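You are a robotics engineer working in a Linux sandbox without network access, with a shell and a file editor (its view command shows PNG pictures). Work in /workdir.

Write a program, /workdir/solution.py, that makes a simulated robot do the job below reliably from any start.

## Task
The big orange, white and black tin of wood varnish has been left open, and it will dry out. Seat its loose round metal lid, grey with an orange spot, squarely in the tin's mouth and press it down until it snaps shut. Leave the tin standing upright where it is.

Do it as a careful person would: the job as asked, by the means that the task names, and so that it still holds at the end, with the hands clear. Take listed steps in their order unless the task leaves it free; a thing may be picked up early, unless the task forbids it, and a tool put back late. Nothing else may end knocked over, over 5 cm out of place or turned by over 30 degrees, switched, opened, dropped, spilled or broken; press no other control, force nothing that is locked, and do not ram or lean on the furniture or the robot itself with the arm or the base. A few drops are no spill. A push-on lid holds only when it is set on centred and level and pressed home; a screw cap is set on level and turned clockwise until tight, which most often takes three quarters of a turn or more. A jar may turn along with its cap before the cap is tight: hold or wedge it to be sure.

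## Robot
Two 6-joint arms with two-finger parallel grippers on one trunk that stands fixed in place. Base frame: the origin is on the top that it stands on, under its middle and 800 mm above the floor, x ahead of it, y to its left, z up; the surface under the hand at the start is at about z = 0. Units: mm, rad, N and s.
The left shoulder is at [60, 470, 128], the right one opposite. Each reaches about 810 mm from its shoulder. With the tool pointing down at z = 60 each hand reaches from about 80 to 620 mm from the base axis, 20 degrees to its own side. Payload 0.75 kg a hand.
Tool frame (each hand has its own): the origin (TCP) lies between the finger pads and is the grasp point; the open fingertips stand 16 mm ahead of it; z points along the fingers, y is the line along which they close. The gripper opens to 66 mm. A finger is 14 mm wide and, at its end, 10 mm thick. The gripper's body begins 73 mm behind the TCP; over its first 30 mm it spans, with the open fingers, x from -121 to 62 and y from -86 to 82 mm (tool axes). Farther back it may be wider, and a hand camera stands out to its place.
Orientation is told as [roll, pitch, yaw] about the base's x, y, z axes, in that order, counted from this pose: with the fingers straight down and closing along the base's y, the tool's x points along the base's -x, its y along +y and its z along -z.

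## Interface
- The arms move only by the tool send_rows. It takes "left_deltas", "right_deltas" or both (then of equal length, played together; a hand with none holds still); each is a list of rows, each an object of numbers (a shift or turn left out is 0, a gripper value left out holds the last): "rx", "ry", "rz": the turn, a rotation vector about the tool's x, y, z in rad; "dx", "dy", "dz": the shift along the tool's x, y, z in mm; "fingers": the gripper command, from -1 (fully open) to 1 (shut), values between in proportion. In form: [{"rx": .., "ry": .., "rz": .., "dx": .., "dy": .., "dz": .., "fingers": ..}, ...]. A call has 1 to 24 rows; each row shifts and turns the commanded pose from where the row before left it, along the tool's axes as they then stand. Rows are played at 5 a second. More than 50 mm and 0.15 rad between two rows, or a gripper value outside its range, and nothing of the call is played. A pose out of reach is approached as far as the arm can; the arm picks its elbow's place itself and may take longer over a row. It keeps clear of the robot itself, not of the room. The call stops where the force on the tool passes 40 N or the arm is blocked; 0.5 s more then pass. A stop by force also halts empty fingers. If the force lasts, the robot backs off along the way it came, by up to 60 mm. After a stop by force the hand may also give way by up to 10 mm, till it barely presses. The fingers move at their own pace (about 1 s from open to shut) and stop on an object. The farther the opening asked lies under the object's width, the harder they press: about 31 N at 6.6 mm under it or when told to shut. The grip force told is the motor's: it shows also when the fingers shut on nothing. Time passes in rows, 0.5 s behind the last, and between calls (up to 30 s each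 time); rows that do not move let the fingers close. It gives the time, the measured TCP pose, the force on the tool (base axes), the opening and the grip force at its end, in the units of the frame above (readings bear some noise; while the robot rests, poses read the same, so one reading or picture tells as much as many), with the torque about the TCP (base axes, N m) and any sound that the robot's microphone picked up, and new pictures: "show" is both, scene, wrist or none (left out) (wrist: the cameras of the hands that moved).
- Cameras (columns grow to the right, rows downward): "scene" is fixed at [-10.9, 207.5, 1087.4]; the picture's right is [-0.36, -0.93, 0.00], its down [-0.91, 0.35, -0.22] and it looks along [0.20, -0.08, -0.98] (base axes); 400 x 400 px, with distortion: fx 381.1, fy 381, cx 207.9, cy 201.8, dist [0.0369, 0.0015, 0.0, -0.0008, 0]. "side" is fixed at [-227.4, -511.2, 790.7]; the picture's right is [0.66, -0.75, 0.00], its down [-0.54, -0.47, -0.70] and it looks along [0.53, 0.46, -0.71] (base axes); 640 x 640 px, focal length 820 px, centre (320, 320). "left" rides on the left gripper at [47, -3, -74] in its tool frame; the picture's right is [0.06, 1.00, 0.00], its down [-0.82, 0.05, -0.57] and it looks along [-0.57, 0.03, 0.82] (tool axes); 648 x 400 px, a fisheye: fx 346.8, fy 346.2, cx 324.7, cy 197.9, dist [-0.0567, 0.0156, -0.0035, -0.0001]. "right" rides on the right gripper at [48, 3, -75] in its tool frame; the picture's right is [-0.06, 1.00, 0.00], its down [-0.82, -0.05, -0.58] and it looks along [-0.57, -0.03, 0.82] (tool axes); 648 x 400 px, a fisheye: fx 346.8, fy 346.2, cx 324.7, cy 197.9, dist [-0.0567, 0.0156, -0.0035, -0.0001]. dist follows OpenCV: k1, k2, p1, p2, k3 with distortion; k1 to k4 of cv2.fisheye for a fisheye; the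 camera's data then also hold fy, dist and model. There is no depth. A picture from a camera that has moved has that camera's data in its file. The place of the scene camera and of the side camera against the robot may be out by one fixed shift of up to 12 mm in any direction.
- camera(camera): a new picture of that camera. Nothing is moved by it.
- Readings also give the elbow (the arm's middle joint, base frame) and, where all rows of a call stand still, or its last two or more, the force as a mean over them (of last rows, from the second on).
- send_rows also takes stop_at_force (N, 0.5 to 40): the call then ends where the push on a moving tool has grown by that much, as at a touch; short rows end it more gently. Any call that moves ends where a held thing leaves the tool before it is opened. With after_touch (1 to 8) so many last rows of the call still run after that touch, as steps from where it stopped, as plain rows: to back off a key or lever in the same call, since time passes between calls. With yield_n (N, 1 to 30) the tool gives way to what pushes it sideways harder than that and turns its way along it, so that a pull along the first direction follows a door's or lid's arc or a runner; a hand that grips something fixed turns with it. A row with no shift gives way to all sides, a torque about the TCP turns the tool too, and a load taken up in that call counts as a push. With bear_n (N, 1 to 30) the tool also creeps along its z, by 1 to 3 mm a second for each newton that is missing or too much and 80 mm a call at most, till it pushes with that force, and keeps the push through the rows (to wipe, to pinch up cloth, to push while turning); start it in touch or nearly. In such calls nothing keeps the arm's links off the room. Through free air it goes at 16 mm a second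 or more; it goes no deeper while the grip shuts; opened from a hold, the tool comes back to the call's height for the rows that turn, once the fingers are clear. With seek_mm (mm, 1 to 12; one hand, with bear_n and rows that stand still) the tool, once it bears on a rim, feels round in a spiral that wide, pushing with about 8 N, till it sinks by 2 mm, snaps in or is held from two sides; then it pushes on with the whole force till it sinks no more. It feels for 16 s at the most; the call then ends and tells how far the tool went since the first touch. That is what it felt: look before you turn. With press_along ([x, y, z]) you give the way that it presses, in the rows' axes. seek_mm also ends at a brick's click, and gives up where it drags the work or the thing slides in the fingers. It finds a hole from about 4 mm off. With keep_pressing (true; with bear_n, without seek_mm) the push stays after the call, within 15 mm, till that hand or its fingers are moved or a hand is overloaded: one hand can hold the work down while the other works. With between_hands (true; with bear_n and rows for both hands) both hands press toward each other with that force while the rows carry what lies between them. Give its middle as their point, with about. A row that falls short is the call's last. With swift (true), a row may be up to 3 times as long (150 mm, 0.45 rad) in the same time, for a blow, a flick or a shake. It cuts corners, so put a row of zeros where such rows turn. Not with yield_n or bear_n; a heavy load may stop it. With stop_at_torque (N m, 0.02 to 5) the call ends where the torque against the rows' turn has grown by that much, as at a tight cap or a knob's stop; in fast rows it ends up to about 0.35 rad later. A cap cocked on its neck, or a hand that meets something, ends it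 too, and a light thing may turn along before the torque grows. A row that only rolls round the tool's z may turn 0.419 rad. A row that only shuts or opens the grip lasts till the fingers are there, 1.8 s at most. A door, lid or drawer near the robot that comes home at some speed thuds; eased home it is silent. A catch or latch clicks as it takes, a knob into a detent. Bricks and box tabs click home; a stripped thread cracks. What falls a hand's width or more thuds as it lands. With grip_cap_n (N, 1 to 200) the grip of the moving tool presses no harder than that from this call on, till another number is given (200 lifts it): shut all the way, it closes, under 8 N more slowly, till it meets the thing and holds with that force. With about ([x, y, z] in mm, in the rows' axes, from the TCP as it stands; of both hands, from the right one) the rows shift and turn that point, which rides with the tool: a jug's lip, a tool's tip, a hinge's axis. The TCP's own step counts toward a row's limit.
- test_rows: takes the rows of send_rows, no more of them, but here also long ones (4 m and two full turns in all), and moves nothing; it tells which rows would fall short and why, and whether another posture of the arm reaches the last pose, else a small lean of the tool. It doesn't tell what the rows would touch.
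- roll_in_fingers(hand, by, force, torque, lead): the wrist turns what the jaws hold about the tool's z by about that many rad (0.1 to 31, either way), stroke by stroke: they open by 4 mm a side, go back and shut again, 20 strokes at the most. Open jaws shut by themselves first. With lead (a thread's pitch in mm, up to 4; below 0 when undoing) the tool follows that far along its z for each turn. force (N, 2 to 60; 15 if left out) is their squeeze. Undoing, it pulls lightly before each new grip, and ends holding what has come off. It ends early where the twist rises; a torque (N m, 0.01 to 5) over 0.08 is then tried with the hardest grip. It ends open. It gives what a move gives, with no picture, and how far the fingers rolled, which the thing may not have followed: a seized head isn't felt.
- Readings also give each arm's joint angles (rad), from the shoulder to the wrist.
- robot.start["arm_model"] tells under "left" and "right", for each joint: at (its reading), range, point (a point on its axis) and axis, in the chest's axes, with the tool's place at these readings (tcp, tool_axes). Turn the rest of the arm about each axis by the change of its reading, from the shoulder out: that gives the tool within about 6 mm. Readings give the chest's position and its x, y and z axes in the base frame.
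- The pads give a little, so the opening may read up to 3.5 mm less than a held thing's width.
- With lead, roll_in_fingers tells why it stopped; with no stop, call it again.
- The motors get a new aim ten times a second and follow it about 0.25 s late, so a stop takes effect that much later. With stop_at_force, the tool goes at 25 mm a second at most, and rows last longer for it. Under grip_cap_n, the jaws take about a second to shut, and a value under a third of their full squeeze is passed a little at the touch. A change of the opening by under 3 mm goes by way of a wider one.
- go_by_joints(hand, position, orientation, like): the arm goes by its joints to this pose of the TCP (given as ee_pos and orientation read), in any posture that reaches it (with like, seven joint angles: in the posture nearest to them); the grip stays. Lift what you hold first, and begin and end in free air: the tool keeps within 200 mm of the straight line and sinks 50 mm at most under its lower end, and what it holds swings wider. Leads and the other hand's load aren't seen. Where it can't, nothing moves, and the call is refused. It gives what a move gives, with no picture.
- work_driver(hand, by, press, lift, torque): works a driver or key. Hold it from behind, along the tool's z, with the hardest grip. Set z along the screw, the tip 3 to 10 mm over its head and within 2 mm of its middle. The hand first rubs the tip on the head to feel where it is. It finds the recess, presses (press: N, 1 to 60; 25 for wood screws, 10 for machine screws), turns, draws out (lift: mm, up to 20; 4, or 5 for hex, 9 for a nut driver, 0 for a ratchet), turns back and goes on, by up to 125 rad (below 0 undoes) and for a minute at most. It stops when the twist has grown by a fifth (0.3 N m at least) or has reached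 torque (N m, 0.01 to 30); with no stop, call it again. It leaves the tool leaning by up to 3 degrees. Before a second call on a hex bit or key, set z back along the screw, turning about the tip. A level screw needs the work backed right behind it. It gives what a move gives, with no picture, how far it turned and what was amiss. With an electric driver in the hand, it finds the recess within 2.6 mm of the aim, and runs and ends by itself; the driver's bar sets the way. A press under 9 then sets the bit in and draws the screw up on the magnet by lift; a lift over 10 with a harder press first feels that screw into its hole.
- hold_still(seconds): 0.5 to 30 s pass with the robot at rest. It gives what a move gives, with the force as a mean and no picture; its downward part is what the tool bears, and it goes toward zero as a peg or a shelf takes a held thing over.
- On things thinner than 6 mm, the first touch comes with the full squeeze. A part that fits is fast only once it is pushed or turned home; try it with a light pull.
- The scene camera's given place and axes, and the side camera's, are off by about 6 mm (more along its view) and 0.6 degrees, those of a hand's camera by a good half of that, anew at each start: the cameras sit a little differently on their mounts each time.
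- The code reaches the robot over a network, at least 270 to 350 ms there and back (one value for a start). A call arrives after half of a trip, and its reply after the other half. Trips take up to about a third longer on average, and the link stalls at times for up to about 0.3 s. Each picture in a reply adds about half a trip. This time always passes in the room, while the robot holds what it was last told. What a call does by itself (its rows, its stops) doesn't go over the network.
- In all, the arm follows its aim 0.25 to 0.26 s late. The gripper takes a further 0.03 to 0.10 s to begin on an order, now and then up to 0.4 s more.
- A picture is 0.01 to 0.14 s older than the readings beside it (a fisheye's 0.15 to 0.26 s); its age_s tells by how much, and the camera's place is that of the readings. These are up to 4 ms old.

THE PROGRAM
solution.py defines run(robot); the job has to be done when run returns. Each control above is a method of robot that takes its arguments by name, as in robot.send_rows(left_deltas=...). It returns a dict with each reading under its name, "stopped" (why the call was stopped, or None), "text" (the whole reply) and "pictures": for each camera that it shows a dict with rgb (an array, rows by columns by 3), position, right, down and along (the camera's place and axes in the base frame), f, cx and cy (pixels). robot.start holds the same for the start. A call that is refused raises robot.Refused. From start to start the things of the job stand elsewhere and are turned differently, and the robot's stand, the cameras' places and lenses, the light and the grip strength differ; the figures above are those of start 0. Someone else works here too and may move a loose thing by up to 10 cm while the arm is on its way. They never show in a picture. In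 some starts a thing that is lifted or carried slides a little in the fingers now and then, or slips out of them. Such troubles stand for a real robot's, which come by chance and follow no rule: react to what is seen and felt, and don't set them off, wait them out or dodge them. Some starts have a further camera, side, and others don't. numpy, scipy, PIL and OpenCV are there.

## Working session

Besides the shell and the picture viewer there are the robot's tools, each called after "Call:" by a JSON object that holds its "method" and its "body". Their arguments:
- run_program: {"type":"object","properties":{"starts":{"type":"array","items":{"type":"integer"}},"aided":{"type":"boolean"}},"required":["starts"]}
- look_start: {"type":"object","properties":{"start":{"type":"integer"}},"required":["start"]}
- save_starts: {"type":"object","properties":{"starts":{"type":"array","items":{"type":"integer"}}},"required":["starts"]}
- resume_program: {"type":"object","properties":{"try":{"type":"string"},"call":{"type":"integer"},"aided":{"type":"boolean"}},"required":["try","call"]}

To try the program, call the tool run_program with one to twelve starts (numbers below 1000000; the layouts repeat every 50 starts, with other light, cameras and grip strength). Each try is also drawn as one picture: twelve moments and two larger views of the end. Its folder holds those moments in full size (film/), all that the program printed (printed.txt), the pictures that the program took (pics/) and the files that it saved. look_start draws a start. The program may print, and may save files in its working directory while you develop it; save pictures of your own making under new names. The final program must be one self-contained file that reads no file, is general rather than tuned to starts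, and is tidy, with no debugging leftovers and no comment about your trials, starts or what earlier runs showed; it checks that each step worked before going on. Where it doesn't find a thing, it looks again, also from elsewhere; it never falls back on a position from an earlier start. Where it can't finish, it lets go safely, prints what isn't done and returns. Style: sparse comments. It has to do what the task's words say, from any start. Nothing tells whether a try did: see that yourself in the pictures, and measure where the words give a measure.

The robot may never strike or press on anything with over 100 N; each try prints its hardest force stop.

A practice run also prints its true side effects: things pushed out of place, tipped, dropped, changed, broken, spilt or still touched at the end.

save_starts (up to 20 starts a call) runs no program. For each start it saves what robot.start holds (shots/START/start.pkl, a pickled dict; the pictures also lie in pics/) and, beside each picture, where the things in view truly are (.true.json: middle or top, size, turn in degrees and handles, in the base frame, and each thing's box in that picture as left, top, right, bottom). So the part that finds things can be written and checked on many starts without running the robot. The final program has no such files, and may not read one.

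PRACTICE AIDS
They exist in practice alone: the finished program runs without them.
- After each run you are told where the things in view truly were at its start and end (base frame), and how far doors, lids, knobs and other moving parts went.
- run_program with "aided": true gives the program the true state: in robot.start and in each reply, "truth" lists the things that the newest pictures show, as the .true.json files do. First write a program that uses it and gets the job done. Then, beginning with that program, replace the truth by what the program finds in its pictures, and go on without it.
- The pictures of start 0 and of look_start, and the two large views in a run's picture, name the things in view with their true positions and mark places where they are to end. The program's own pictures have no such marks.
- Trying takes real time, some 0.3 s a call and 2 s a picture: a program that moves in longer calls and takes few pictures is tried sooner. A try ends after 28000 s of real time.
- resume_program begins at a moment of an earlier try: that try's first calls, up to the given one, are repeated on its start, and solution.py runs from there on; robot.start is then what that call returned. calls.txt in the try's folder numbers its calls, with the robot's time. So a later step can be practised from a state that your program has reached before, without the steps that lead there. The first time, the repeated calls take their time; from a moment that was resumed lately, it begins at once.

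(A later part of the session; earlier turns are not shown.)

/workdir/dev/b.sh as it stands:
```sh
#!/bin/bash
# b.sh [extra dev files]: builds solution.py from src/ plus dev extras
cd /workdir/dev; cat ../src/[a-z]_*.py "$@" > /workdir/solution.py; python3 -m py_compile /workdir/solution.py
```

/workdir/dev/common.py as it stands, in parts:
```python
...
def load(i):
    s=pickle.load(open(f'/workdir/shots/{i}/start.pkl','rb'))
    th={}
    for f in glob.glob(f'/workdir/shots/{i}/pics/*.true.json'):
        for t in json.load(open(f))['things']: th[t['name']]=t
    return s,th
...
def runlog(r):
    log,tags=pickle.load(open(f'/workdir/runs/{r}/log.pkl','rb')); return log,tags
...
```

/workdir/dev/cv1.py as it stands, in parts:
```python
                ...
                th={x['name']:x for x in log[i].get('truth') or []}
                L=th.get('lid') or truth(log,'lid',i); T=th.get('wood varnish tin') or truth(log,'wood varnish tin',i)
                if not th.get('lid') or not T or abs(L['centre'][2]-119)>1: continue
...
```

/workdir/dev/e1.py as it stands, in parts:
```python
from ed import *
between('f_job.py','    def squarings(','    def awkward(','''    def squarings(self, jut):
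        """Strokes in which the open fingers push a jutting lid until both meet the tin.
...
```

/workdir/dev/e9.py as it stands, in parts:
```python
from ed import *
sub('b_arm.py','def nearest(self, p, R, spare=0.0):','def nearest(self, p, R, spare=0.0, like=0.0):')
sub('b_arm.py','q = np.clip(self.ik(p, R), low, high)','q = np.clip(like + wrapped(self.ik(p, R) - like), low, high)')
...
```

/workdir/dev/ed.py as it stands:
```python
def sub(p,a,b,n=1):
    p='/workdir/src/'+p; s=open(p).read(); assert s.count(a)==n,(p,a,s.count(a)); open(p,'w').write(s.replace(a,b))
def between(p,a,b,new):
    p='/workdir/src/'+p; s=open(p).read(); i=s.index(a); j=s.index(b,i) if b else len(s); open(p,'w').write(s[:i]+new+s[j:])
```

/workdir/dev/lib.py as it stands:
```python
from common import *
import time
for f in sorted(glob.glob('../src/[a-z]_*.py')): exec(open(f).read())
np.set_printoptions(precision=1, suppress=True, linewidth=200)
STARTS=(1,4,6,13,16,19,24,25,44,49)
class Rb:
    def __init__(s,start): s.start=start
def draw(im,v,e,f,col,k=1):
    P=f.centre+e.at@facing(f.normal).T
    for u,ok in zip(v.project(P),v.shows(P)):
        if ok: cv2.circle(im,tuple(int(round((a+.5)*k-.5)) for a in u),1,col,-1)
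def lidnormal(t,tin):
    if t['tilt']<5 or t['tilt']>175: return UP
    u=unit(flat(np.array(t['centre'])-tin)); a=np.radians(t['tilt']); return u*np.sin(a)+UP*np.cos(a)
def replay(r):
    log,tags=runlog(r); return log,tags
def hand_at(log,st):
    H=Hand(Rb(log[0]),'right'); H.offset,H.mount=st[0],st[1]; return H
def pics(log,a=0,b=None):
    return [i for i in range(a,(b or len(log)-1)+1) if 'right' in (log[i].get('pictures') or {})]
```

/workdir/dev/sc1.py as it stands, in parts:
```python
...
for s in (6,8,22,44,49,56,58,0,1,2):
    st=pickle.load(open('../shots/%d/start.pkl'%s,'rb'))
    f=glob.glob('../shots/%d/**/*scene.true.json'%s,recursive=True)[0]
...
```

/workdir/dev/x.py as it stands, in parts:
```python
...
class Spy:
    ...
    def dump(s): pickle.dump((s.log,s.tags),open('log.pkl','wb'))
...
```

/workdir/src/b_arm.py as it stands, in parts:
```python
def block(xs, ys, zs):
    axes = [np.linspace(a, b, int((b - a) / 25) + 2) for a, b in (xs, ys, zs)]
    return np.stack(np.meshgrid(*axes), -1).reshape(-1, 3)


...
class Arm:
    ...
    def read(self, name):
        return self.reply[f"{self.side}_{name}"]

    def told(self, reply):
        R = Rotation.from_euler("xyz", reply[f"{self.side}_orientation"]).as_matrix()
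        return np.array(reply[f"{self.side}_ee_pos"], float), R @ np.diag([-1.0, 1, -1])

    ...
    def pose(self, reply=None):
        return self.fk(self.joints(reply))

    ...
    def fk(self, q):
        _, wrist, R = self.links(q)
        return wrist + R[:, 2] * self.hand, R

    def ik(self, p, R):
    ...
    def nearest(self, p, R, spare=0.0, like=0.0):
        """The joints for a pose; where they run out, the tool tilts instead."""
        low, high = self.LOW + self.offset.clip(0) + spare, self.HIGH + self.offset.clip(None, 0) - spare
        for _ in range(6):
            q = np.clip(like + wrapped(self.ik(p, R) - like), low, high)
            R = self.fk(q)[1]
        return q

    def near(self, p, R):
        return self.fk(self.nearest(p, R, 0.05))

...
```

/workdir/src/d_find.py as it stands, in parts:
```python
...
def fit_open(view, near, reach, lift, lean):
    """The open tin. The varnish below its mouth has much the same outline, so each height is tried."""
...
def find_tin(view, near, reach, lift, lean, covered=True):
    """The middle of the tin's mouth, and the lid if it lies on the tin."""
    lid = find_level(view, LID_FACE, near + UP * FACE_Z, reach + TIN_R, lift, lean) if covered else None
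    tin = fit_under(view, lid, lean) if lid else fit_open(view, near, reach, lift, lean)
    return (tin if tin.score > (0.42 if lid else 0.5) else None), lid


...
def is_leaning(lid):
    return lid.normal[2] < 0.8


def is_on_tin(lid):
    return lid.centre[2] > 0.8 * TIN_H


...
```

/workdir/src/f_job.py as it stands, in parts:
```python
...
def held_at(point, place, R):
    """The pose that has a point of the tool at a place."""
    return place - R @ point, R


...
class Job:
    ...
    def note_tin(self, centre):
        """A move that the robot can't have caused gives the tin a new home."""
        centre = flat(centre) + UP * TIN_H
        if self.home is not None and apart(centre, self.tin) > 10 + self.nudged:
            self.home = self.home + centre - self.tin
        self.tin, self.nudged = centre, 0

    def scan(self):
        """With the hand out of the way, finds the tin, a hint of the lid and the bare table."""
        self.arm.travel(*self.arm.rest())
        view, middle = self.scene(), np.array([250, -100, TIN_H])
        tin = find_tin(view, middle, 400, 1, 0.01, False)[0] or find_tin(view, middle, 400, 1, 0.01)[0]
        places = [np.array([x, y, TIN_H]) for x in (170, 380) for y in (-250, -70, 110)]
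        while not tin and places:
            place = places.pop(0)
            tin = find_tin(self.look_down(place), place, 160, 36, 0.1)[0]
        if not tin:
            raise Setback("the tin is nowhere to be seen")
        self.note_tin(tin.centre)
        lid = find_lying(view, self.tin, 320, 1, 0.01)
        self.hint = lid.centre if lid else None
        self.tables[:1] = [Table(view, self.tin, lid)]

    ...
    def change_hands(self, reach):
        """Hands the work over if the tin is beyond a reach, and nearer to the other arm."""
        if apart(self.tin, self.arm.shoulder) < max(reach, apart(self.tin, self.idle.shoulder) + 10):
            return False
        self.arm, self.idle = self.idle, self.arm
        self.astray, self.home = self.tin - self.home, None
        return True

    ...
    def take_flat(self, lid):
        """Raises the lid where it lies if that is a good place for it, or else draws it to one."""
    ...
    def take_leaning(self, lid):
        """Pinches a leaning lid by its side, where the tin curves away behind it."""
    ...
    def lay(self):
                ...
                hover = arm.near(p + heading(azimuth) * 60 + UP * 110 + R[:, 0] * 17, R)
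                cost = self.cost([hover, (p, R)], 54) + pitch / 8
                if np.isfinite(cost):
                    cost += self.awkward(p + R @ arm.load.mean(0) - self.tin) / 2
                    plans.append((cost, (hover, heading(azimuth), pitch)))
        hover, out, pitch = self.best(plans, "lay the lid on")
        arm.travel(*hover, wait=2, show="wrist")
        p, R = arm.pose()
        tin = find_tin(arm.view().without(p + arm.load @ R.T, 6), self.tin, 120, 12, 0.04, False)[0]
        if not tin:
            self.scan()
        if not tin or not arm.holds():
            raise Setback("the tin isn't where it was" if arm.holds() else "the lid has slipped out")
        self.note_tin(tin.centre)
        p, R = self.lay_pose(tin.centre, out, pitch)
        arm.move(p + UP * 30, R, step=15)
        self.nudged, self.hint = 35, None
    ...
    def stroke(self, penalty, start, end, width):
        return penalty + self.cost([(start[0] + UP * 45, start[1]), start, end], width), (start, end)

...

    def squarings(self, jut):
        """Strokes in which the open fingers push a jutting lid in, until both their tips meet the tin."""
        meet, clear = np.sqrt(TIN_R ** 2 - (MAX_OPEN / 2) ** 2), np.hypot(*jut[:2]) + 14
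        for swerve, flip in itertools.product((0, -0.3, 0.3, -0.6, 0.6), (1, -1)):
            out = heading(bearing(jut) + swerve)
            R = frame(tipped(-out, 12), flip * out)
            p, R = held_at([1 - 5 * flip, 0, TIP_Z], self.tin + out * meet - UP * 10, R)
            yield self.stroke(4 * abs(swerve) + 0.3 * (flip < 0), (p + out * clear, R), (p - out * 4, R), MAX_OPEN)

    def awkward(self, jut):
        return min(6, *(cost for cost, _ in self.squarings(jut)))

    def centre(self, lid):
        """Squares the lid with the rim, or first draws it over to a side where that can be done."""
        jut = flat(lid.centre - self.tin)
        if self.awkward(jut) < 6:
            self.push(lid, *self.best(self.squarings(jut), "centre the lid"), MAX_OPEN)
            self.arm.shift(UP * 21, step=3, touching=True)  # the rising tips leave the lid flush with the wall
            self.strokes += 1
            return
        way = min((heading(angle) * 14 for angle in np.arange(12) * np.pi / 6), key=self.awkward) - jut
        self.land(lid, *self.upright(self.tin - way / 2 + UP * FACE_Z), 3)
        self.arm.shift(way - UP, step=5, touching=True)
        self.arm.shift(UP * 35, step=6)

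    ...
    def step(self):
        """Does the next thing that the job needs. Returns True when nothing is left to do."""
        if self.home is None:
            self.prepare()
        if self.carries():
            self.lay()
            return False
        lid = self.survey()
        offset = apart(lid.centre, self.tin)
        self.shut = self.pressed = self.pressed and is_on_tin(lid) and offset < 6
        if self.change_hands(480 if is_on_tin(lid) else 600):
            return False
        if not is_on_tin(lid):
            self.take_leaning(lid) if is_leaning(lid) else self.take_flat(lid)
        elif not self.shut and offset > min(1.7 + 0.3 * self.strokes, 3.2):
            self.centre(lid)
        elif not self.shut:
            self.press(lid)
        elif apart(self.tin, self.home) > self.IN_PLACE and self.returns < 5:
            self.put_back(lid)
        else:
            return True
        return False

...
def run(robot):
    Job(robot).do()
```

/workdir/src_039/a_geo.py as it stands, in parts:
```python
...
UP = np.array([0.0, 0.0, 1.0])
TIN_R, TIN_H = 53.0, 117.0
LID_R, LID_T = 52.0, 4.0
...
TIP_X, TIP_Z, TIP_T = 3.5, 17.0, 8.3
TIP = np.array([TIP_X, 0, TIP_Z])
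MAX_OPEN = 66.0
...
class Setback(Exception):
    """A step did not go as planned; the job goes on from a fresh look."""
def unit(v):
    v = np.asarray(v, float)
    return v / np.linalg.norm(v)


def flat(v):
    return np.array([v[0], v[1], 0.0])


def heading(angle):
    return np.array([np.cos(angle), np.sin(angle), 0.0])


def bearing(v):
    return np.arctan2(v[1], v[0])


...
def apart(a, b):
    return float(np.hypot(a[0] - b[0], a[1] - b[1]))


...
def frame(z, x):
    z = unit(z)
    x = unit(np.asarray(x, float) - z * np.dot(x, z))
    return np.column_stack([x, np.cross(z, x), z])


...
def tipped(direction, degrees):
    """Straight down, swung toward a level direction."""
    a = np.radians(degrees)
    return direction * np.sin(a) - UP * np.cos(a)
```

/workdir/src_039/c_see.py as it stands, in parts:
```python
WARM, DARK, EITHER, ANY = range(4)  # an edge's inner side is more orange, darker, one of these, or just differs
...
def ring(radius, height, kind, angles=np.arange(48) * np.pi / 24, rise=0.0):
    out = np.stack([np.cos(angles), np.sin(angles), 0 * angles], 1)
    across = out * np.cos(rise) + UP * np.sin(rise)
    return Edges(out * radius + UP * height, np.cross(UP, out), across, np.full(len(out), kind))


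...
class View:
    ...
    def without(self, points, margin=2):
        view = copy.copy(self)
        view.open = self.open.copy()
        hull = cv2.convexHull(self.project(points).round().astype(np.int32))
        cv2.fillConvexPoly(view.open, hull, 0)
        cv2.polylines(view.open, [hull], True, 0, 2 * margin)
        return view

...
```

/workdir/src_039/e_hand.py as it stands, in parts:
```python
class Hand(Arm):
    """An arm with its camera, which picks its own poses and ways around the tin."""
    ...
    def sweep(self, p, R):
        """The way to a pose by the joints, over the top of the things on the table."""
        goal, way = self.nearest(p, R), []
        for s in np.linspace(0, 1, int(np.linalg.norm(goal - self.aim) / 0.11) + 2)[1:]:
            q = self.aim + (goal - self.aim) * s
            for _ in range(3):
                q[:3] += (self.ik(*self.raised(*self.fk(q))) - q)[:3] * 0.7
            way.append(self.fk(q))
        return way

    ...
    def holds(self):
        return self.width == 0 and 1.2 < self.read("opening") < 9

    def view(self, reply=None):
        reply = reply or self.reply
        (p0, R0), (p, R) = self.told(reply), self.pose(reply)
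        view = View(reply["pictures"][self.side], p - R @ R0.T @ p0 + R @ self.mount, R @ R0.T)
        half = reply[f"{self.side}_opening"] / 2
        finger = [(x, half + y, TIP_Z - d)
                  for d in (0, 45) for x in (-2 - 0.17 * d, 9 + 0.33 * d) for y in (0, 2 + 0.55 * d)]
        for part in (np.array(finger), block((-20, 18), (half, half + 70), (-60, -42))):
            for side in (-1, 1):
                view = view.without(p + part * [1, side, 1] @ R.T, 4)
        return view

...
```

```bash
cd /workdir/dev; cat > q13.py <<'E'
from lib import *
np.set_printoptions(precision=3)
log,tags=runlog('041_start24433')
H=Hand(Rb(log[0]),'left')
def rd(r,s='left'):
    j=np.array(r[s+'_joint angles']); return np.array([j[0],j[1]+0.198,1.769-j[3],j[4],j[5],j[6]])
for i in (0,60,61,62,63,64,65,66,69,70,71,72):
    r=log[i]; q=H.ik(*H.told(r)); print(i,q,np.abs(q)-np.abs(rd(r)))
for run in('041_start24110','041_start24332'):
    log,tags=runlog(run); print(open('../runs/%s/stages.txt'%run).read().split('lay')[1][:900])
    for t in tags:
        if t[0] in('centre','press'):
            s='left' if run[-1]=='2' else 'right'; H=Hand(Rb(log[0]),s); H.offset=t[3][0]
            for i in range(max(t[1],t[2]-(4 if t[0]=='centre' else 12)),t[2]+1):
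                if s+'_ee_pos' in log[i]:
                    p,R=H.pose(log[i]); print(t[0],i,np.round(p+R@TIP-t[3][2],1),np.round(R[:,2],2),np.round(R[:,0],1),np.round(log[i][s+'_ft_force']),log[i].get('heard') or '')
E
python3 q13.py
```

```text
0 [-0.931  0.633 -0.812  0.001  1.762 -0.93 ] [0.001 0.    0.003 0.001 0.003 0.   ]
60 [-0.622 -0.11   0.401 -0.936  1.2   -1.249] [ 0.001  0.003  0.002 -0.001  0.001  0.001]
61 [-0.69   0.526 -0.386 -0.767  1.707 -1.91 ] [ 0.001 -0.002 -0.002 -0.001  0.     0.002]
62 [-1.1    0.916 -1.129 -0.329  2.08  -2.93 ] [-0.    -0.001 -0.001  0.001  0.001  0.003]
63 [-1.172  0.238 -0.373 -0.218  1.562 -2.155] [ 0.001 -0.002 -0.    -0.002  0.     0.001]
64 [-0.05  -0.133 -0.114 -0.027  1.841  0.006] [-0.001  0.001 -0.002  0.001  0.    -0.003]
65 [-1.32   1.18  -1.374  0.957  2.199 -0.783] [ 0.001 -0.004 -0.008 -0.001 -0.002  0.003]
66 [-1.325  1.179 -1.358  0.973  2.197 -0.754] [-0.    -0.005 -0.008 -0.001 -0.002  0.004]
69 [-1.353  1.173 -1.256  1.104  2.191 -0.552] [ 0.    -0.004 -0.007 -0.001 -0.003  0.002]
70 [-1.47   1.229 -1.116  1.554  2.169  0.166] [ 0.    -0.002 -0.004  0.001  0.    -0.002]
71 [-1.47   1.229 -1.187  1.682  2.165  0.404] [-0.001 -0.     0.001  0.001 -0.001  0.003]
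72 [-1.198  0.532 -0.688  0.07   1.775 -1.426] [-0.001 -0.003 -0.002 -0.002 -0.     0.   ]
 50 
survey 53 F [ 13.  -27.9 120. ] t0 home [-12.7  20.4]
look_close 55 fix [ 2.1  1.2 -1.5] 0.92
HEARD 59 snap
centre 60 
survey 62 F [  0.3  -2.2 120. ] t0 home [-13.6  29.3]
look_close 63 fix [ 0.8 -1.7  2. ] 0.92
centre 68 
survey 71 F [  0.9  -1.8 120. ] t0 home [-14.9  33.7]
look_close 72 fix [-0.  -0.1  2.8] 0.92
press 87 
survey 89 F [  0.9  -2.  120. ] t0 home [-15.1  34.3]
look_close 90 fix [ 1.1 -0.4  1.7] 0.92
put_back 95 
survey 97 F [  0.7  -2.2 120. ] t0 home [-2.8 -4.2]

centre 56 [ 41.2 -83.5  32.7] [-0.09  0.19 -0.98] [ 0.4 -0.9 -0.2] [ 4. 15.  2.] 
centre 57 [ 44.  -84.  -12.7] [-0.09  0.19 -0.98] [ 0.4 -0.9 -0.2] [-1.  3.  7.] 
centre 58 [ 23.3 -42.5 -14.4] [-0.08  0.18 -0.98] [ 0.4 -0.9 -0.2] [ -2. -18.  -2.] 
centre 59 [ 22.7 -39.2 -14.1] [-0.08  0.18 -0.98] [ 0.4 -0.9 -0.2] [ -1. -18.  -4.] snap
centre 60 [ 21.4 -39.7   0.4] [-0.08  0.17 -0.98] [ 0.4 -0.9 -0.2] [  1.  -3. -12.] 
centre 64 [ 10.1 -65.6  36.2] [-0.03  0.21 -0.98] [ 0.1 -1.  -0.2] [ 2. 15.  3.] 
centre 65 [ 11.7 -65.2  -9.9] [-0.03  0.21 -0.98] [ 0.1 -1.  -0.2] [-1.  2.  6.] 
centre 66 [  7.3 -48.5  -9.1] [-0.03  0.2  -0.98] [ 0.1 -1.  -0.2] [ -1. -18.  -1.] 
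centre 67 [  7.4 -46.1  -9.9] [-0.03  0.2  -0.98] [ 0.1 -1.  -0.2] [ -2. -18.  -0.] 
centre 68 [  8.2 -44.6  10.9] [-0.02  0.2  -0.98] [ 0.1 -1.  -0.2] [ 1.  2. -9.] 
press 75 [ 0.8 -1.4  9.7] [ 0. -0. -1.] [-0.9  0.5 -0. ] [0. 3. 6.] 
press 76 [ 0.7 -1.7  7.6] [ 0. -0. -1.] [-0.9  0.5 -0. ] [0. 4. 6.] 
press 77 [ 0.7 -1.8  7. ] [ 0. -0. -1.] [-0.9  0.5 -0. ] [ 0. 11. 15.] 
press 78 [ 0.7 -1.7  7. ] [ 0.  0. -1.] [-0.9  0.5 -0. ] [ 1. 11. 18.] 
press 79 [ 0.7 -1.7  7. ] [ 0.  0. -1.] [-0.9  0.5 -0. ] [ 0. 11. 19.] 
press 80 [ 0.7 -1.6  7. ] [ 0.    0.01 -1.  ] [-0.9  0.5 -0. ] [ 1.  9. 21.] 
press 81 [ 0.8 -1.6  7. ] [ 0.01  0.01 -1.  ] [-0.9  0.5 -0. ] [ 0. 10. 20.] 
press 82 [ 0.8 -1.6  7. ] [ 0.    0.01 -1.  ] [-0.9  0.5  0. ] [ 1.  9. 21.] 
press 83 [ 0.8 -1.5  7. ] [ 0.    0.01 -1.  ] [-0.9  0.5  0. ] [ 0.  8. 23.] 
press 84 [ 0.9 -1.4  6.9] [ 0.01  0.01 -1.  ] [-0.9  0.5  0. ] [ 0.  8. 23.] 
press 85 [ 0.9 -1.3  6.9] [ 0.01  0.02 -1.  ] [-0.9  0.5  0. ] [ 1.  6. 25.] 
press 86 [ 0.9 -1.2  7. ] [ 0.01  0.02 -1.  ] [-0.9  0.5  0. ] [-0.  3. 24.] 
press 87 [ 0.4 -2.2 30. ] [ 0.  0. -1.] [-0.9  0.5  0. ] [-1. -4. -8.] 
 50 
survey 53 F [  9.2 -34.9 120. ] t0 home [-6.7 18.7]
prepare 62 off [-0.  -0.5  0.1  2.2  1.2 -2.6]
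survey 63 F [ 10.2 -34.6 120. ] t0 home [-6.8 17.6]
look_close 64 fix [0.1 0.3 0.5] 0.92
centre 71 
survey 72 F [ -0.1  -1.5 120. ] t0 home [-7.4 18. ]
look_close 73 fix [0.9 0.  0.3] 0.92
press 92 
survey 94 F [ -0.1  -1.4 120. ] t0 home [ 3.7 14.5]
look_close 95 fix [0.7 0.9 0.5] 0.92
put_back 100 
survey 102 F [ -0.2  -1.4 120. ] t0 home [ 0.2 -1.1]

centre 67 [  9.4 -23.4   8. ] [ 0. -0. -1.] [-0.5 -0.9  0. ] [ 1. -5.  7.] 
centre 68 [  9.8 -23.9   6.7] [ 0. -0. -1.] [-0.5 -0.9  0. ] [ 1. -4.  7.] 
centre 69 [  9.8 -24.    6.4] [ 0. -0. -1.] [-0.5 -0.9  0. ] [  3. -11.  17.] 
centre 70 [-5.7 22.6  6.4] [ 0.   -0.01 -1.  ] [-0.5 -0.9  0. ] [  5. -17.   4.] 
centre 71 [-7.9 24.8 40.1] [ 0.  0. -1.] [-0.5 -0.9 -0. ] [ 0.  1. -9.] 
press 80 [ 3.  -1.5  6.2] [ 0.   -0.01 -1.  ] [-0.9 -0.5  0. ] [ 2. -7. 18.] 
press 81 [ 3.  -1.5  6.2] [ 0.   -0.01 -1.  ] [-0.9 -0.5  0. ] [ 1. -9. 20.] 
press 82 [ 3.  -1.7  6.1] [ 0.   -0.01 -1.  ] [-0.9 -0.5  0. ] [ 2. -4. 21.] 
press 83 [ 3.  -1.8  6.2] [ 0.   -0.02 -1.  ] [-0.9 -0.5  0. ] [ 2. -8. 23.] 
press 84 [ 3.2 -1.9  6.2] [ 0.01 -0.02 -1.  ] [-0.9 -0.5  0. ] [ 1. -6. 24.] 
press 85 [ 3.2 -2.   6.1] [ 0.01 -0.02 -1.  ] [-0.9 -0.5  0. ] [ 1. -7. 26.] 
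press 86 [ 3.2 -2.1  6.1] [ 0.01 -0.02 -1.  ] [-0.9 -0.5  0. ] [ 1. -5. 24.] 
press 87 [ 3.2 -2.1  6.1] [ 0.   -0.02 -1.  ] [-0.9 -0.5  0. ] [-8. 20. 10.] 
press 88 [ 5.3 -3.3  6.4] [-0.   -0.02 -1.  ] [-0.9 -0.5  0. ] [-10.  20.   9.] 
press 89 [ 8.6 -4.7  6.4] [-0.01 -0.02 -1.  ] [-0.9 -0.5  0. ] [-12.  18.   9.] 
press 90 [11.9 -5.2  6.1] [-0.01 -0.02 -1.  ] [-0.9 -0.5  0. ] [-12.  16.   9.] 
press 91 [17.4 -5.9  6.3] [-0.01 -0.02 -1.  ] [-0.9 -0.5  0. ] [-13.  16.   9.] 
press 92 [30.8 -0.3 29.8] [ 0.  0. -1.] [-0.9 -0.5 -0. ] [-2.  3. -8.] 
```

```bash
cd /workdir/dev; cat > q14.py <<'E'
from lib import *
import pickle
rows=[]
for d in sorted(glob.glob('../runs/03[1-9]*')+glob.glob('../runs/04*')+glob.glob('../runs/029*')+glob.glob('../runs/030*')):
    run=d.split('/')[-1]
    try: log,tags=runlog(run)
    except Exception: continue
    snap=[i for i,r in enumerate(log) if 'snap' in str(r.get('heard'))]; snap=snap[0] if snap else 10**6
    pr=[t for t in tags if t[0]=='press']
    if not pr: continue
    t=pr[0]; s=max(('left','right'),key=lambda s:np.linalg.norm(np.subtract(log[t[2]][s+'_ee_pos'],log[t[2]-1][s+'_ee_pos'])))
    H=Hand(Rb(log[0]),s); H.offset=t[3][0]
    def tip(i): p,R=H.pose(log[i]); return p+R@TIP
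    idx=[i for i in range(t[1],t[2]) if s+'_ft_force' in log[i] and log[i][s+'_ft_force'][2]>13]
    if not idx: continue
    z0=tip(idx[0])[2]-4
    for t in tags:
        if t[0]!='look_close' or t[2]>snap or not np.allclose(t[3][0],H.offset): continue
        k=t[2]+2
        if k+3>=len(log) or any(s+'_opening' not in log[i] for i in range(k,k+4)) or log[k+1][s+'_opening']<60 or abs(tip(k)[2]-107)>15: continue
        R=H.pose(log[k+1])[1]; u=tip(k+1)-tip(k); L=np.hypot(*u[:2]); u=unit(flat(u))
        lean=np.degrees(np.arcsin(R[:,2]@u)); flip=-np.sign(R[:,0]@u)
        rows.append((run,lean,flip,L,z0-tip(k)[2],z0-tip(k+1)[2],z0-tip(k+2)[2],snap-k if snap<=k+3 else 0,log[k+1][s+'_ft_force'][2],log[k+2][s+'_ft_force'][2],apart(tip(k+1),tip(k+2))))
pickle.dump(rows,open('q14.pkl','wb'))
for lo,hi in((-5,3),(3,9.5),(9.5,13),(13,40)):
  for fl in(1,-1):
    X=sorted([r for r in rows if lo<=r[1]<hi and r[2]==fl and r[3]>21],key=lambda r:r[6])
    print(lo,hi,fl,len(X),' '.join('%.0f%s'%(r[6],'Q'*(r[7]>0)) for r in X))
for r in rows:
    if r[7] and r[1]>3: print(r[0],np.round(r[1:],1))
E
python3 q14.py
```

```text
-5 3 1 59 8 9Q 9 9 9 10 10Q 11 11 11 11 11 12Q 12 12 12 12 12 12Q 12 12 12 12 12Q 13Q 13 13 13 13 13 13 13 13Q 13 13Q 13 13Q 13 13 13 13 13Q 13 13 13 14 14 14 14 14 14 14Q 14Q 14 14Q 15 16Q 16 16
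-5 3 -1 5 11 12 13Q 13 14
3 9.5 1 14 9 10 11 12 12 13 13 14 14 14 15Q 15 16 16
3 9.5 -1 5 10Q 10Q 11 12 13
9.5 13 1 25 11 11 13 13 13 13 13 14 14 15 15 15 15 15 15 15 15 16 16 16 17Q 17 18 18 18
9.5 13 -1 8 10 12 12 12 13 13 14 15
13 40 1 9 14 14 14 15 16 17 17 17 18
13 40 -1 9 13 14 14 15 15 15 16 17 18
037_start306 [ 5.7  1.  29.1 19.1 15.2 14.8  2.   0.2 -0.6  2.4]
039_start22222 [ 8.8 -1.  44.  18.3 10.7 10.3  1.  -1.  -2.8  1. ]
039_start22449 [ 6.8 -1.  33.7 16.5 10.7 10.1  2.   1.6  2.2  2.1]
041_start24110 [11.3  1.  46.3 15.8 17.5 17.2  2.  -2.2 -3.5  3.4]
```

```bash
cd /workdir/dev; python3 - <<'E'
from ed import *
sub('b_arm.py','self.fk(self.nearest(p, R, 0.05))','self.fk(self.nearest(p, R, 0.12))')
sub('e_hand.py','way.append(self.fk(q))','way.append(self.near(*self.fk(q)))')
between('f_job.py','    def squarings(self','    def awkward','''    def squarings(self, jut):
        """Strokes in which the open fingers push a jutting lid in, until both their tips meet the tin.

        The tips lead, so that the lid stays loose and a little short of the mouth while the tin is felt.
        """
        meet, clear = np.sqrt(TIN_R ** 2 - (MAX_OPEN / 2) ** 2), np.hypot(*jut[:2]) + 14
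        for swerve, flip, lean in itertools.product((0, -0.3, 0.3, -0.6, 0.6), (1, -1), (18, 13)):
            out = heading(bearing(jut) + swerve)
            R = frame(tipped(-out, lean), flip * out)
            p, R = held_at([1 - 5 * flip, 0, TIP_Z], self.tin + out * meet - UP * 9, R)
            yield self.stroke(4 * abs(swerve) + (18 - lean) / 4, (p + out * clear, R), (p - out * 4, R), MAX_OPEN)

''')
sub('f_job.py','''        way = min((heading(angle) * 14 for angle in np.arange(12) * np.pi / 6), key=self.awkward) - jut
''','''        sides = [heading(bearing(jut) + swing) * 25 for swing in np.radians([45, -45, 70, -70, 95, -95])]
        way = min(sides, key=self.awkward) - jut
''')
sub('f_job.py','or first draws it over to a side','or first draws it round to a side')
E
cat > q12.py <<'E'
from lib import *
import pickle,json
for s in (0,5,8,10,12,19,21,29,30,32,33,35,36,37,39,43,45,48):
    st=pickle.load(open('../shots/%d/start.pkl'%s,'rb'))
    T=None
    for f in glob.glob('../shots/%d/pics/*.true.json'%s):
        j=json.load(open(f)); j=j if isinstance(j,list) else j.get('things') or list(j.values())[0]
        for t in j:
            if t['name']=='wood varnish tin': T=t
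    J=Job(Rb(st)); J.tin=J.home=np.r_[T['centre'][:2],TIN_H]; o=''
    if J.tin[1]>-40: J.tin=J.tin+[-5,22,0]
    for k in range(2):
        a='';b=''
        for ang in np.radians(np.arange(0,360,30)):
            P=sorted(J.squarings(heading(ang)*25),key=lambda p:p[0]); c,(start,end)=P[0]
            a+='%d'%min(c,9) if c<6 else '-'
            b+=' ' if c>=6 else '.' if start[1][2,2]>-.96 else 'l'
        o+=' %s %s [%s]'%(J.arm.side[0],a,b)
        if not J.change_hands(480): break
    print(s,J.tin[:2],o)
E
python3 q12.py; cat ../runs/041_start24005/stages.txt | cut -c1-120 | head -12
```

```text
0 [  68. -165.]  r 000232000100 [....l.......]
5 [176.  60.]  r 2----3110000 [.    .......] l 000000012431 [.........l..]
8 [179. -58.]  r 014421000000 [...l........]
10 [128. -12.]  r 02-----20000 [..     .....]
12 [  62. -122.]  r 0013-3100000 [.... .......]
19 [  60. -211.]  r 000020002-20 [......... ..]
21 [  86. -235.]  r 000010013-20 [......... ..]
29 [195.  10.]  r 15--51100000 [.l  ........] l 100000123--3 [.........  .]
30 [136.  65.]  r 2-------1000 [.       ....] l 0000003-4420 [....... ll..]
32 [156.  43.]  r 1------20000 [.      l....] l 000001323-41 [.......ll ..]
33 [159.  62.]  r 2----4231000 [.    .......] l 000000142431 [.........l..]
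35 [126.  83.]  r 2-------2000 [.       ....] l 0000002-3110 [....... ....]
36 [157.  98.]  r 3-----321001 [.     ......] l 000000121110 [............]
37 [138. -15.]  r 02-----20000 [..     .....]
39 [  74. -250.]  r 000010013-20 [......... ..]
43 [148.  -7.]  r 02-----20000 [..     .....]
45 [117. -78.]  r 00124-300000 [...ll ......]
48 [172.  -8.]  r 12--5-210000 [..  l ......]
prepare 8 off [-0.  -0.5  0.1 -0.   1.3  1.9]
survey 16 F [ 32.4 -61.1  48.7] t70 home [1.1 1.5]
look_close 18 fix [ 2.9 -2.4 -0.7] 0.81
take_leaning 23 open 2.5
lay 29 
lay 38 
survey 41 F [ 17.5  -6.8 120. ] t0 home [2.1 3.9]
prepare 50 off [-0.   0.  -0.3 -0.9  3.  -1.4]
survey 51 F [ 17.3  -6.5 120. ] t0 home [2.1 3.4]
look_close 52 fix [-1.1  0.1 -0.2] 0.92
centre 57 
survey 59 F [ -1.9  -0.6 120. ] t0 home [-6.4  7.9]
```

```bash
cd /workdir/dev; python3 - <<'E'
from ed import *
between('f_job.py','''        offset = apart(lid.centre, self.tin)
        self.shut =''','''        elif not self.shut:
            self.press''','''        offset, on_tin = apart(lid.centre, self.tin), is_on_tin(lid)
        self.shut = self.pressed = self.pressed and on_tin and offset < 6
        juts = on_tin and not self.shut and offset > min(1.8 + 0.4 * self.strokes, 3.2)
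        far_will_do = not on_tin or juts and self.awkward(lid.centre - self.tin) < 2
        if self.change_hands(600 if far_will_do else 480):
            return False
        if not on_tin:
            self.take_leaning(lid) if is_leaning(lid) else self.take_flat(lid)
        elif juts:
            self.centre(lid)
''')
E
cat > q15.py <<'E'
from lib import *
from PIL import Image
log,tags=runlog('041_start24005'); ims=[]
for t in tags:
    if t[0]=='lay':
        H=hand_at(log,t[3]); i=pics(log,t[1],t[2])[0]; v=H.view(log[i]); p,R=H.pose(log[i])
        load=TIP+[0,0,30]+ring(LID_R,0,ANY).at[:,[0,2,1]]
        v=v.without(p+load@R.T,6); f=fit_open(v,t[3][2],120,12,.04); print(i,f.centre,f.score,t[3][2],p,R[:,2])
        im=log[i]['pictures']['right']['rgb'].copy(); im[v.open<.5]//=2; draw(im,v,f.edges,f,(0,255,0)); ims.append(im)
Image.fromarray(np.hstack(ims)).save('v.png')
E
rm -f v.png; python3 q15.py
```

```text
26 [177.3  51.5 111.5] 0.4886759852503871 [178.   39.9 117. ] [242.2 -79.8 255.1] [ 0.   1.  -0.2]
31 [177.5  50.8 112.1] 0.5784971219999296 [178.6  42.  117. ] [235.8 -74.8 249.4] [-0.   1.  -0.2]
```

View /workdir/dev/v.png

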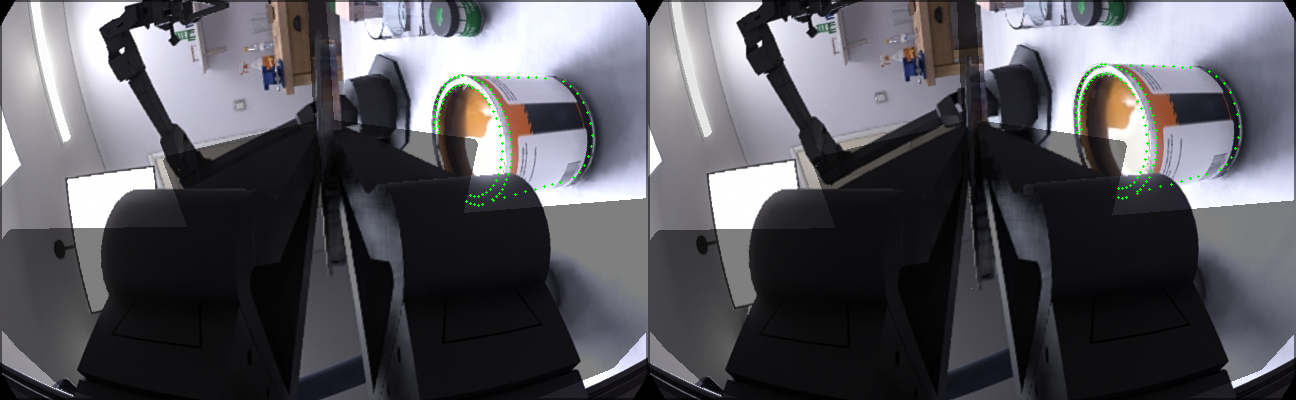

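```bash
cd /workdir/dev; cat > q16.py <<'E'
from lib import *
from PIL import Image
import lib,types
src=open('../src/e_hand.py').read()
old=Hand
ns=dict(lib.__dict__); exec(src.replace('block((-20, 18), (half, half + 70), (-60, -42))','block((-20, 23), (half, half + 42), (-60, -42))'),ns); new=ns['Hand']
ims=[];S=[]
for d in sorted(glob.glob('../runs/041*')+glob.glob('../runs/039*')+glob.glob('../runs/032*')+glob.glob('../runs/031*')):
    run=d.split('/')[-1]; log,tags=runlog(run)
    for t in tags:
        if t[0]!='lay': continue
        row=[]
        for C in(old,new):
            H=C(Rb(log[0]),'right'); H.offset,H.mount=t[3][0],t[3][1]; i=pics(log,t[1],t[2])[0]; v=H.view(log[i]); p,R=H.pose(log[i])
            load=TIP+[0,0,30]+ring(LID_R,0,ANY).at[:,[0,2,1]]
            v=v.without(p+load@R.T,6); f=fit_open(v,t[3][2],60,12,.04); row+=[f.score,*(f.centre-t[3][2])]
        S.append(row)
        if row[0]<.66 and len(ims)<3: im=log[i]['pictures']['right']['rgb'].copy(); im[v.open<.5]=im[v.open<.5]//2+[0,0,70]; draw(im,v,f.edges,f,(0,255,0)); ims.append(im)
S=np.array(S); np.set_printoptions(precision=2); print(len(S)); print(S[np.argsort(S[:,0])][:8]); print(np.median(S,0),S.std(0))
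i=pics(log)[3]; v=H.view(log[i]); im=log[i]['pictures']['right']['rgb'].copy(); im[v.open<.5]=im[v.open<.5]//2+[0,0,70]
ims=(ims+[im]*4)[:3]+[im]
Image.fromarray(np.vstack([np.hstack(ims[:2]),np.hstack(ims[2:])])).save('v.png')
E
rm -f v.png; export OMP_NUM_THREADS=1; python3 q16.py
```

```text
40
[[  0.49  -0.63  11.59  -5.54   0.69   0.1    9.55  -4.02]
 [  0.52 -23.04  -3.79   1.89   0.52 -23.04  -3.79   1.89]
 [  0.56 -19.52   6.19  -5.     0.56 -19.52   6.19  -5.  ]
 [  0.58  -1.06   8.83  -4.94   0.65   0.64   3.62  -0.83]
 [  0.6  -23.67  16.59  -5.65   0.6  -23.67  16.59  -5.65]
 [  0.6    4.72   3.6   -1.81   0.77   5.35   4.68  -2.11]
 [  0.61 -19.04   2.98  -2.73   0.61 -19.04   2.98  -2.73]
 [  0.62 -25.21  13.76  -4.49   0.62 -25.21  13.76  -4.49]]
[  0.7  -11.91   6.23  -2.43   0.72 -11.91   5.8   -2.19] [ 0.09 11.02  9.02  3.13  0.08 11.06  9.03  3.09]
```

View /workdir/dev/v.png

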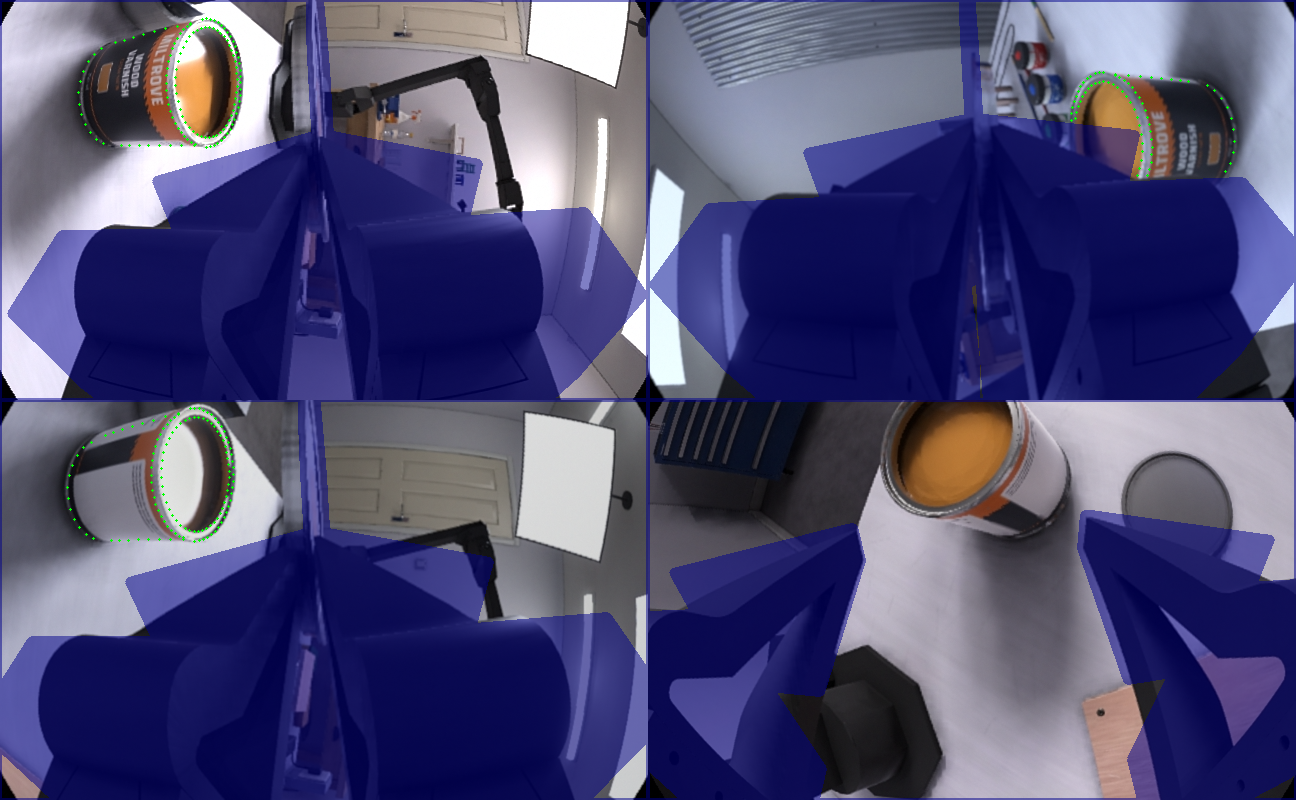

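```bash
cd /workdir/dev; python3 - <<'E'
from ed import *
sub('e_hand.py','block((-20, 18), (half, half + 70), (-60, -42))','block((-20, 24), (half, half + 42), (-60, -42))')
between('f_job.py','        tin = find_tin(arm.view().without(p + arm.load','        self.note_tin(tin.centre)\n        p, R = self.lay_pose','''        tin = fit_open(arm.view().without(p + arm.load @ R.T, 6), self.tin, 120, 12, 0.04)
        if tin.score < 0.42:
            self.scan()
            raise Setback("the tin isn't where it was")
        if not arm.holds():
            raise Setback("the lid has slipped out")
''')
E
cat > q17.py <<'E'
from lib import *
S=[]
for d in sorted(glob.glob('../runs/041*')+glob.glob('../runs/039*')+glob.glob('../runs/032*')):
    run=d.split('/')[-1]; log,tags=runlog(run)
    for t in tags:
        if t[0]!='lay': continue
        H=hand_at(log,t[3]); i=pics(log,t[1],t[2])[0]; v=H.view(log[i]); p,R=H.pose(log[i])
        load=TIP+[0,0,30]+ring(LID_R,0,ANY).at[:,[0,2,1]]
        v=v.without(p+load@R.T,6); f=fit_open(v,t[3][2],120,12,.04)
        # a search that is centred elsewhere, so that the true place is out of its reach
        g=max((fit_open(v,f.centre+heading(a)*140,120,12,.04) for a in (0,2,4)),key=lambda g:g.score*(apart(g.centre,f.centre)>12))
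        S.append((f.score,g.score*(apart(g.centre,f.centre)>12),apart(g.centre,f.centre)))
S=np.array(S); np.set_printoptions(precision=2); print(np.sort(S[:,0])[:6],S[np.argsort(-S[:,1])][:5])
E
export OMP_NUM_THREADS=1; python3 q17.py
```

```text
[0.52 0.6  0.61 0.62 0.62 0.64] [[ 0.68  0.57 17.49]
 [ 0.79  0.54 15.73]
 [ 0.69  0.53 15.37]
 [ 0.74  0.48 24.82]
 [ 0.69  0.48 15.86]]
```

```bash
cd /workdir/dev; ./b.sh spy.py
```

```text
(no output)
```

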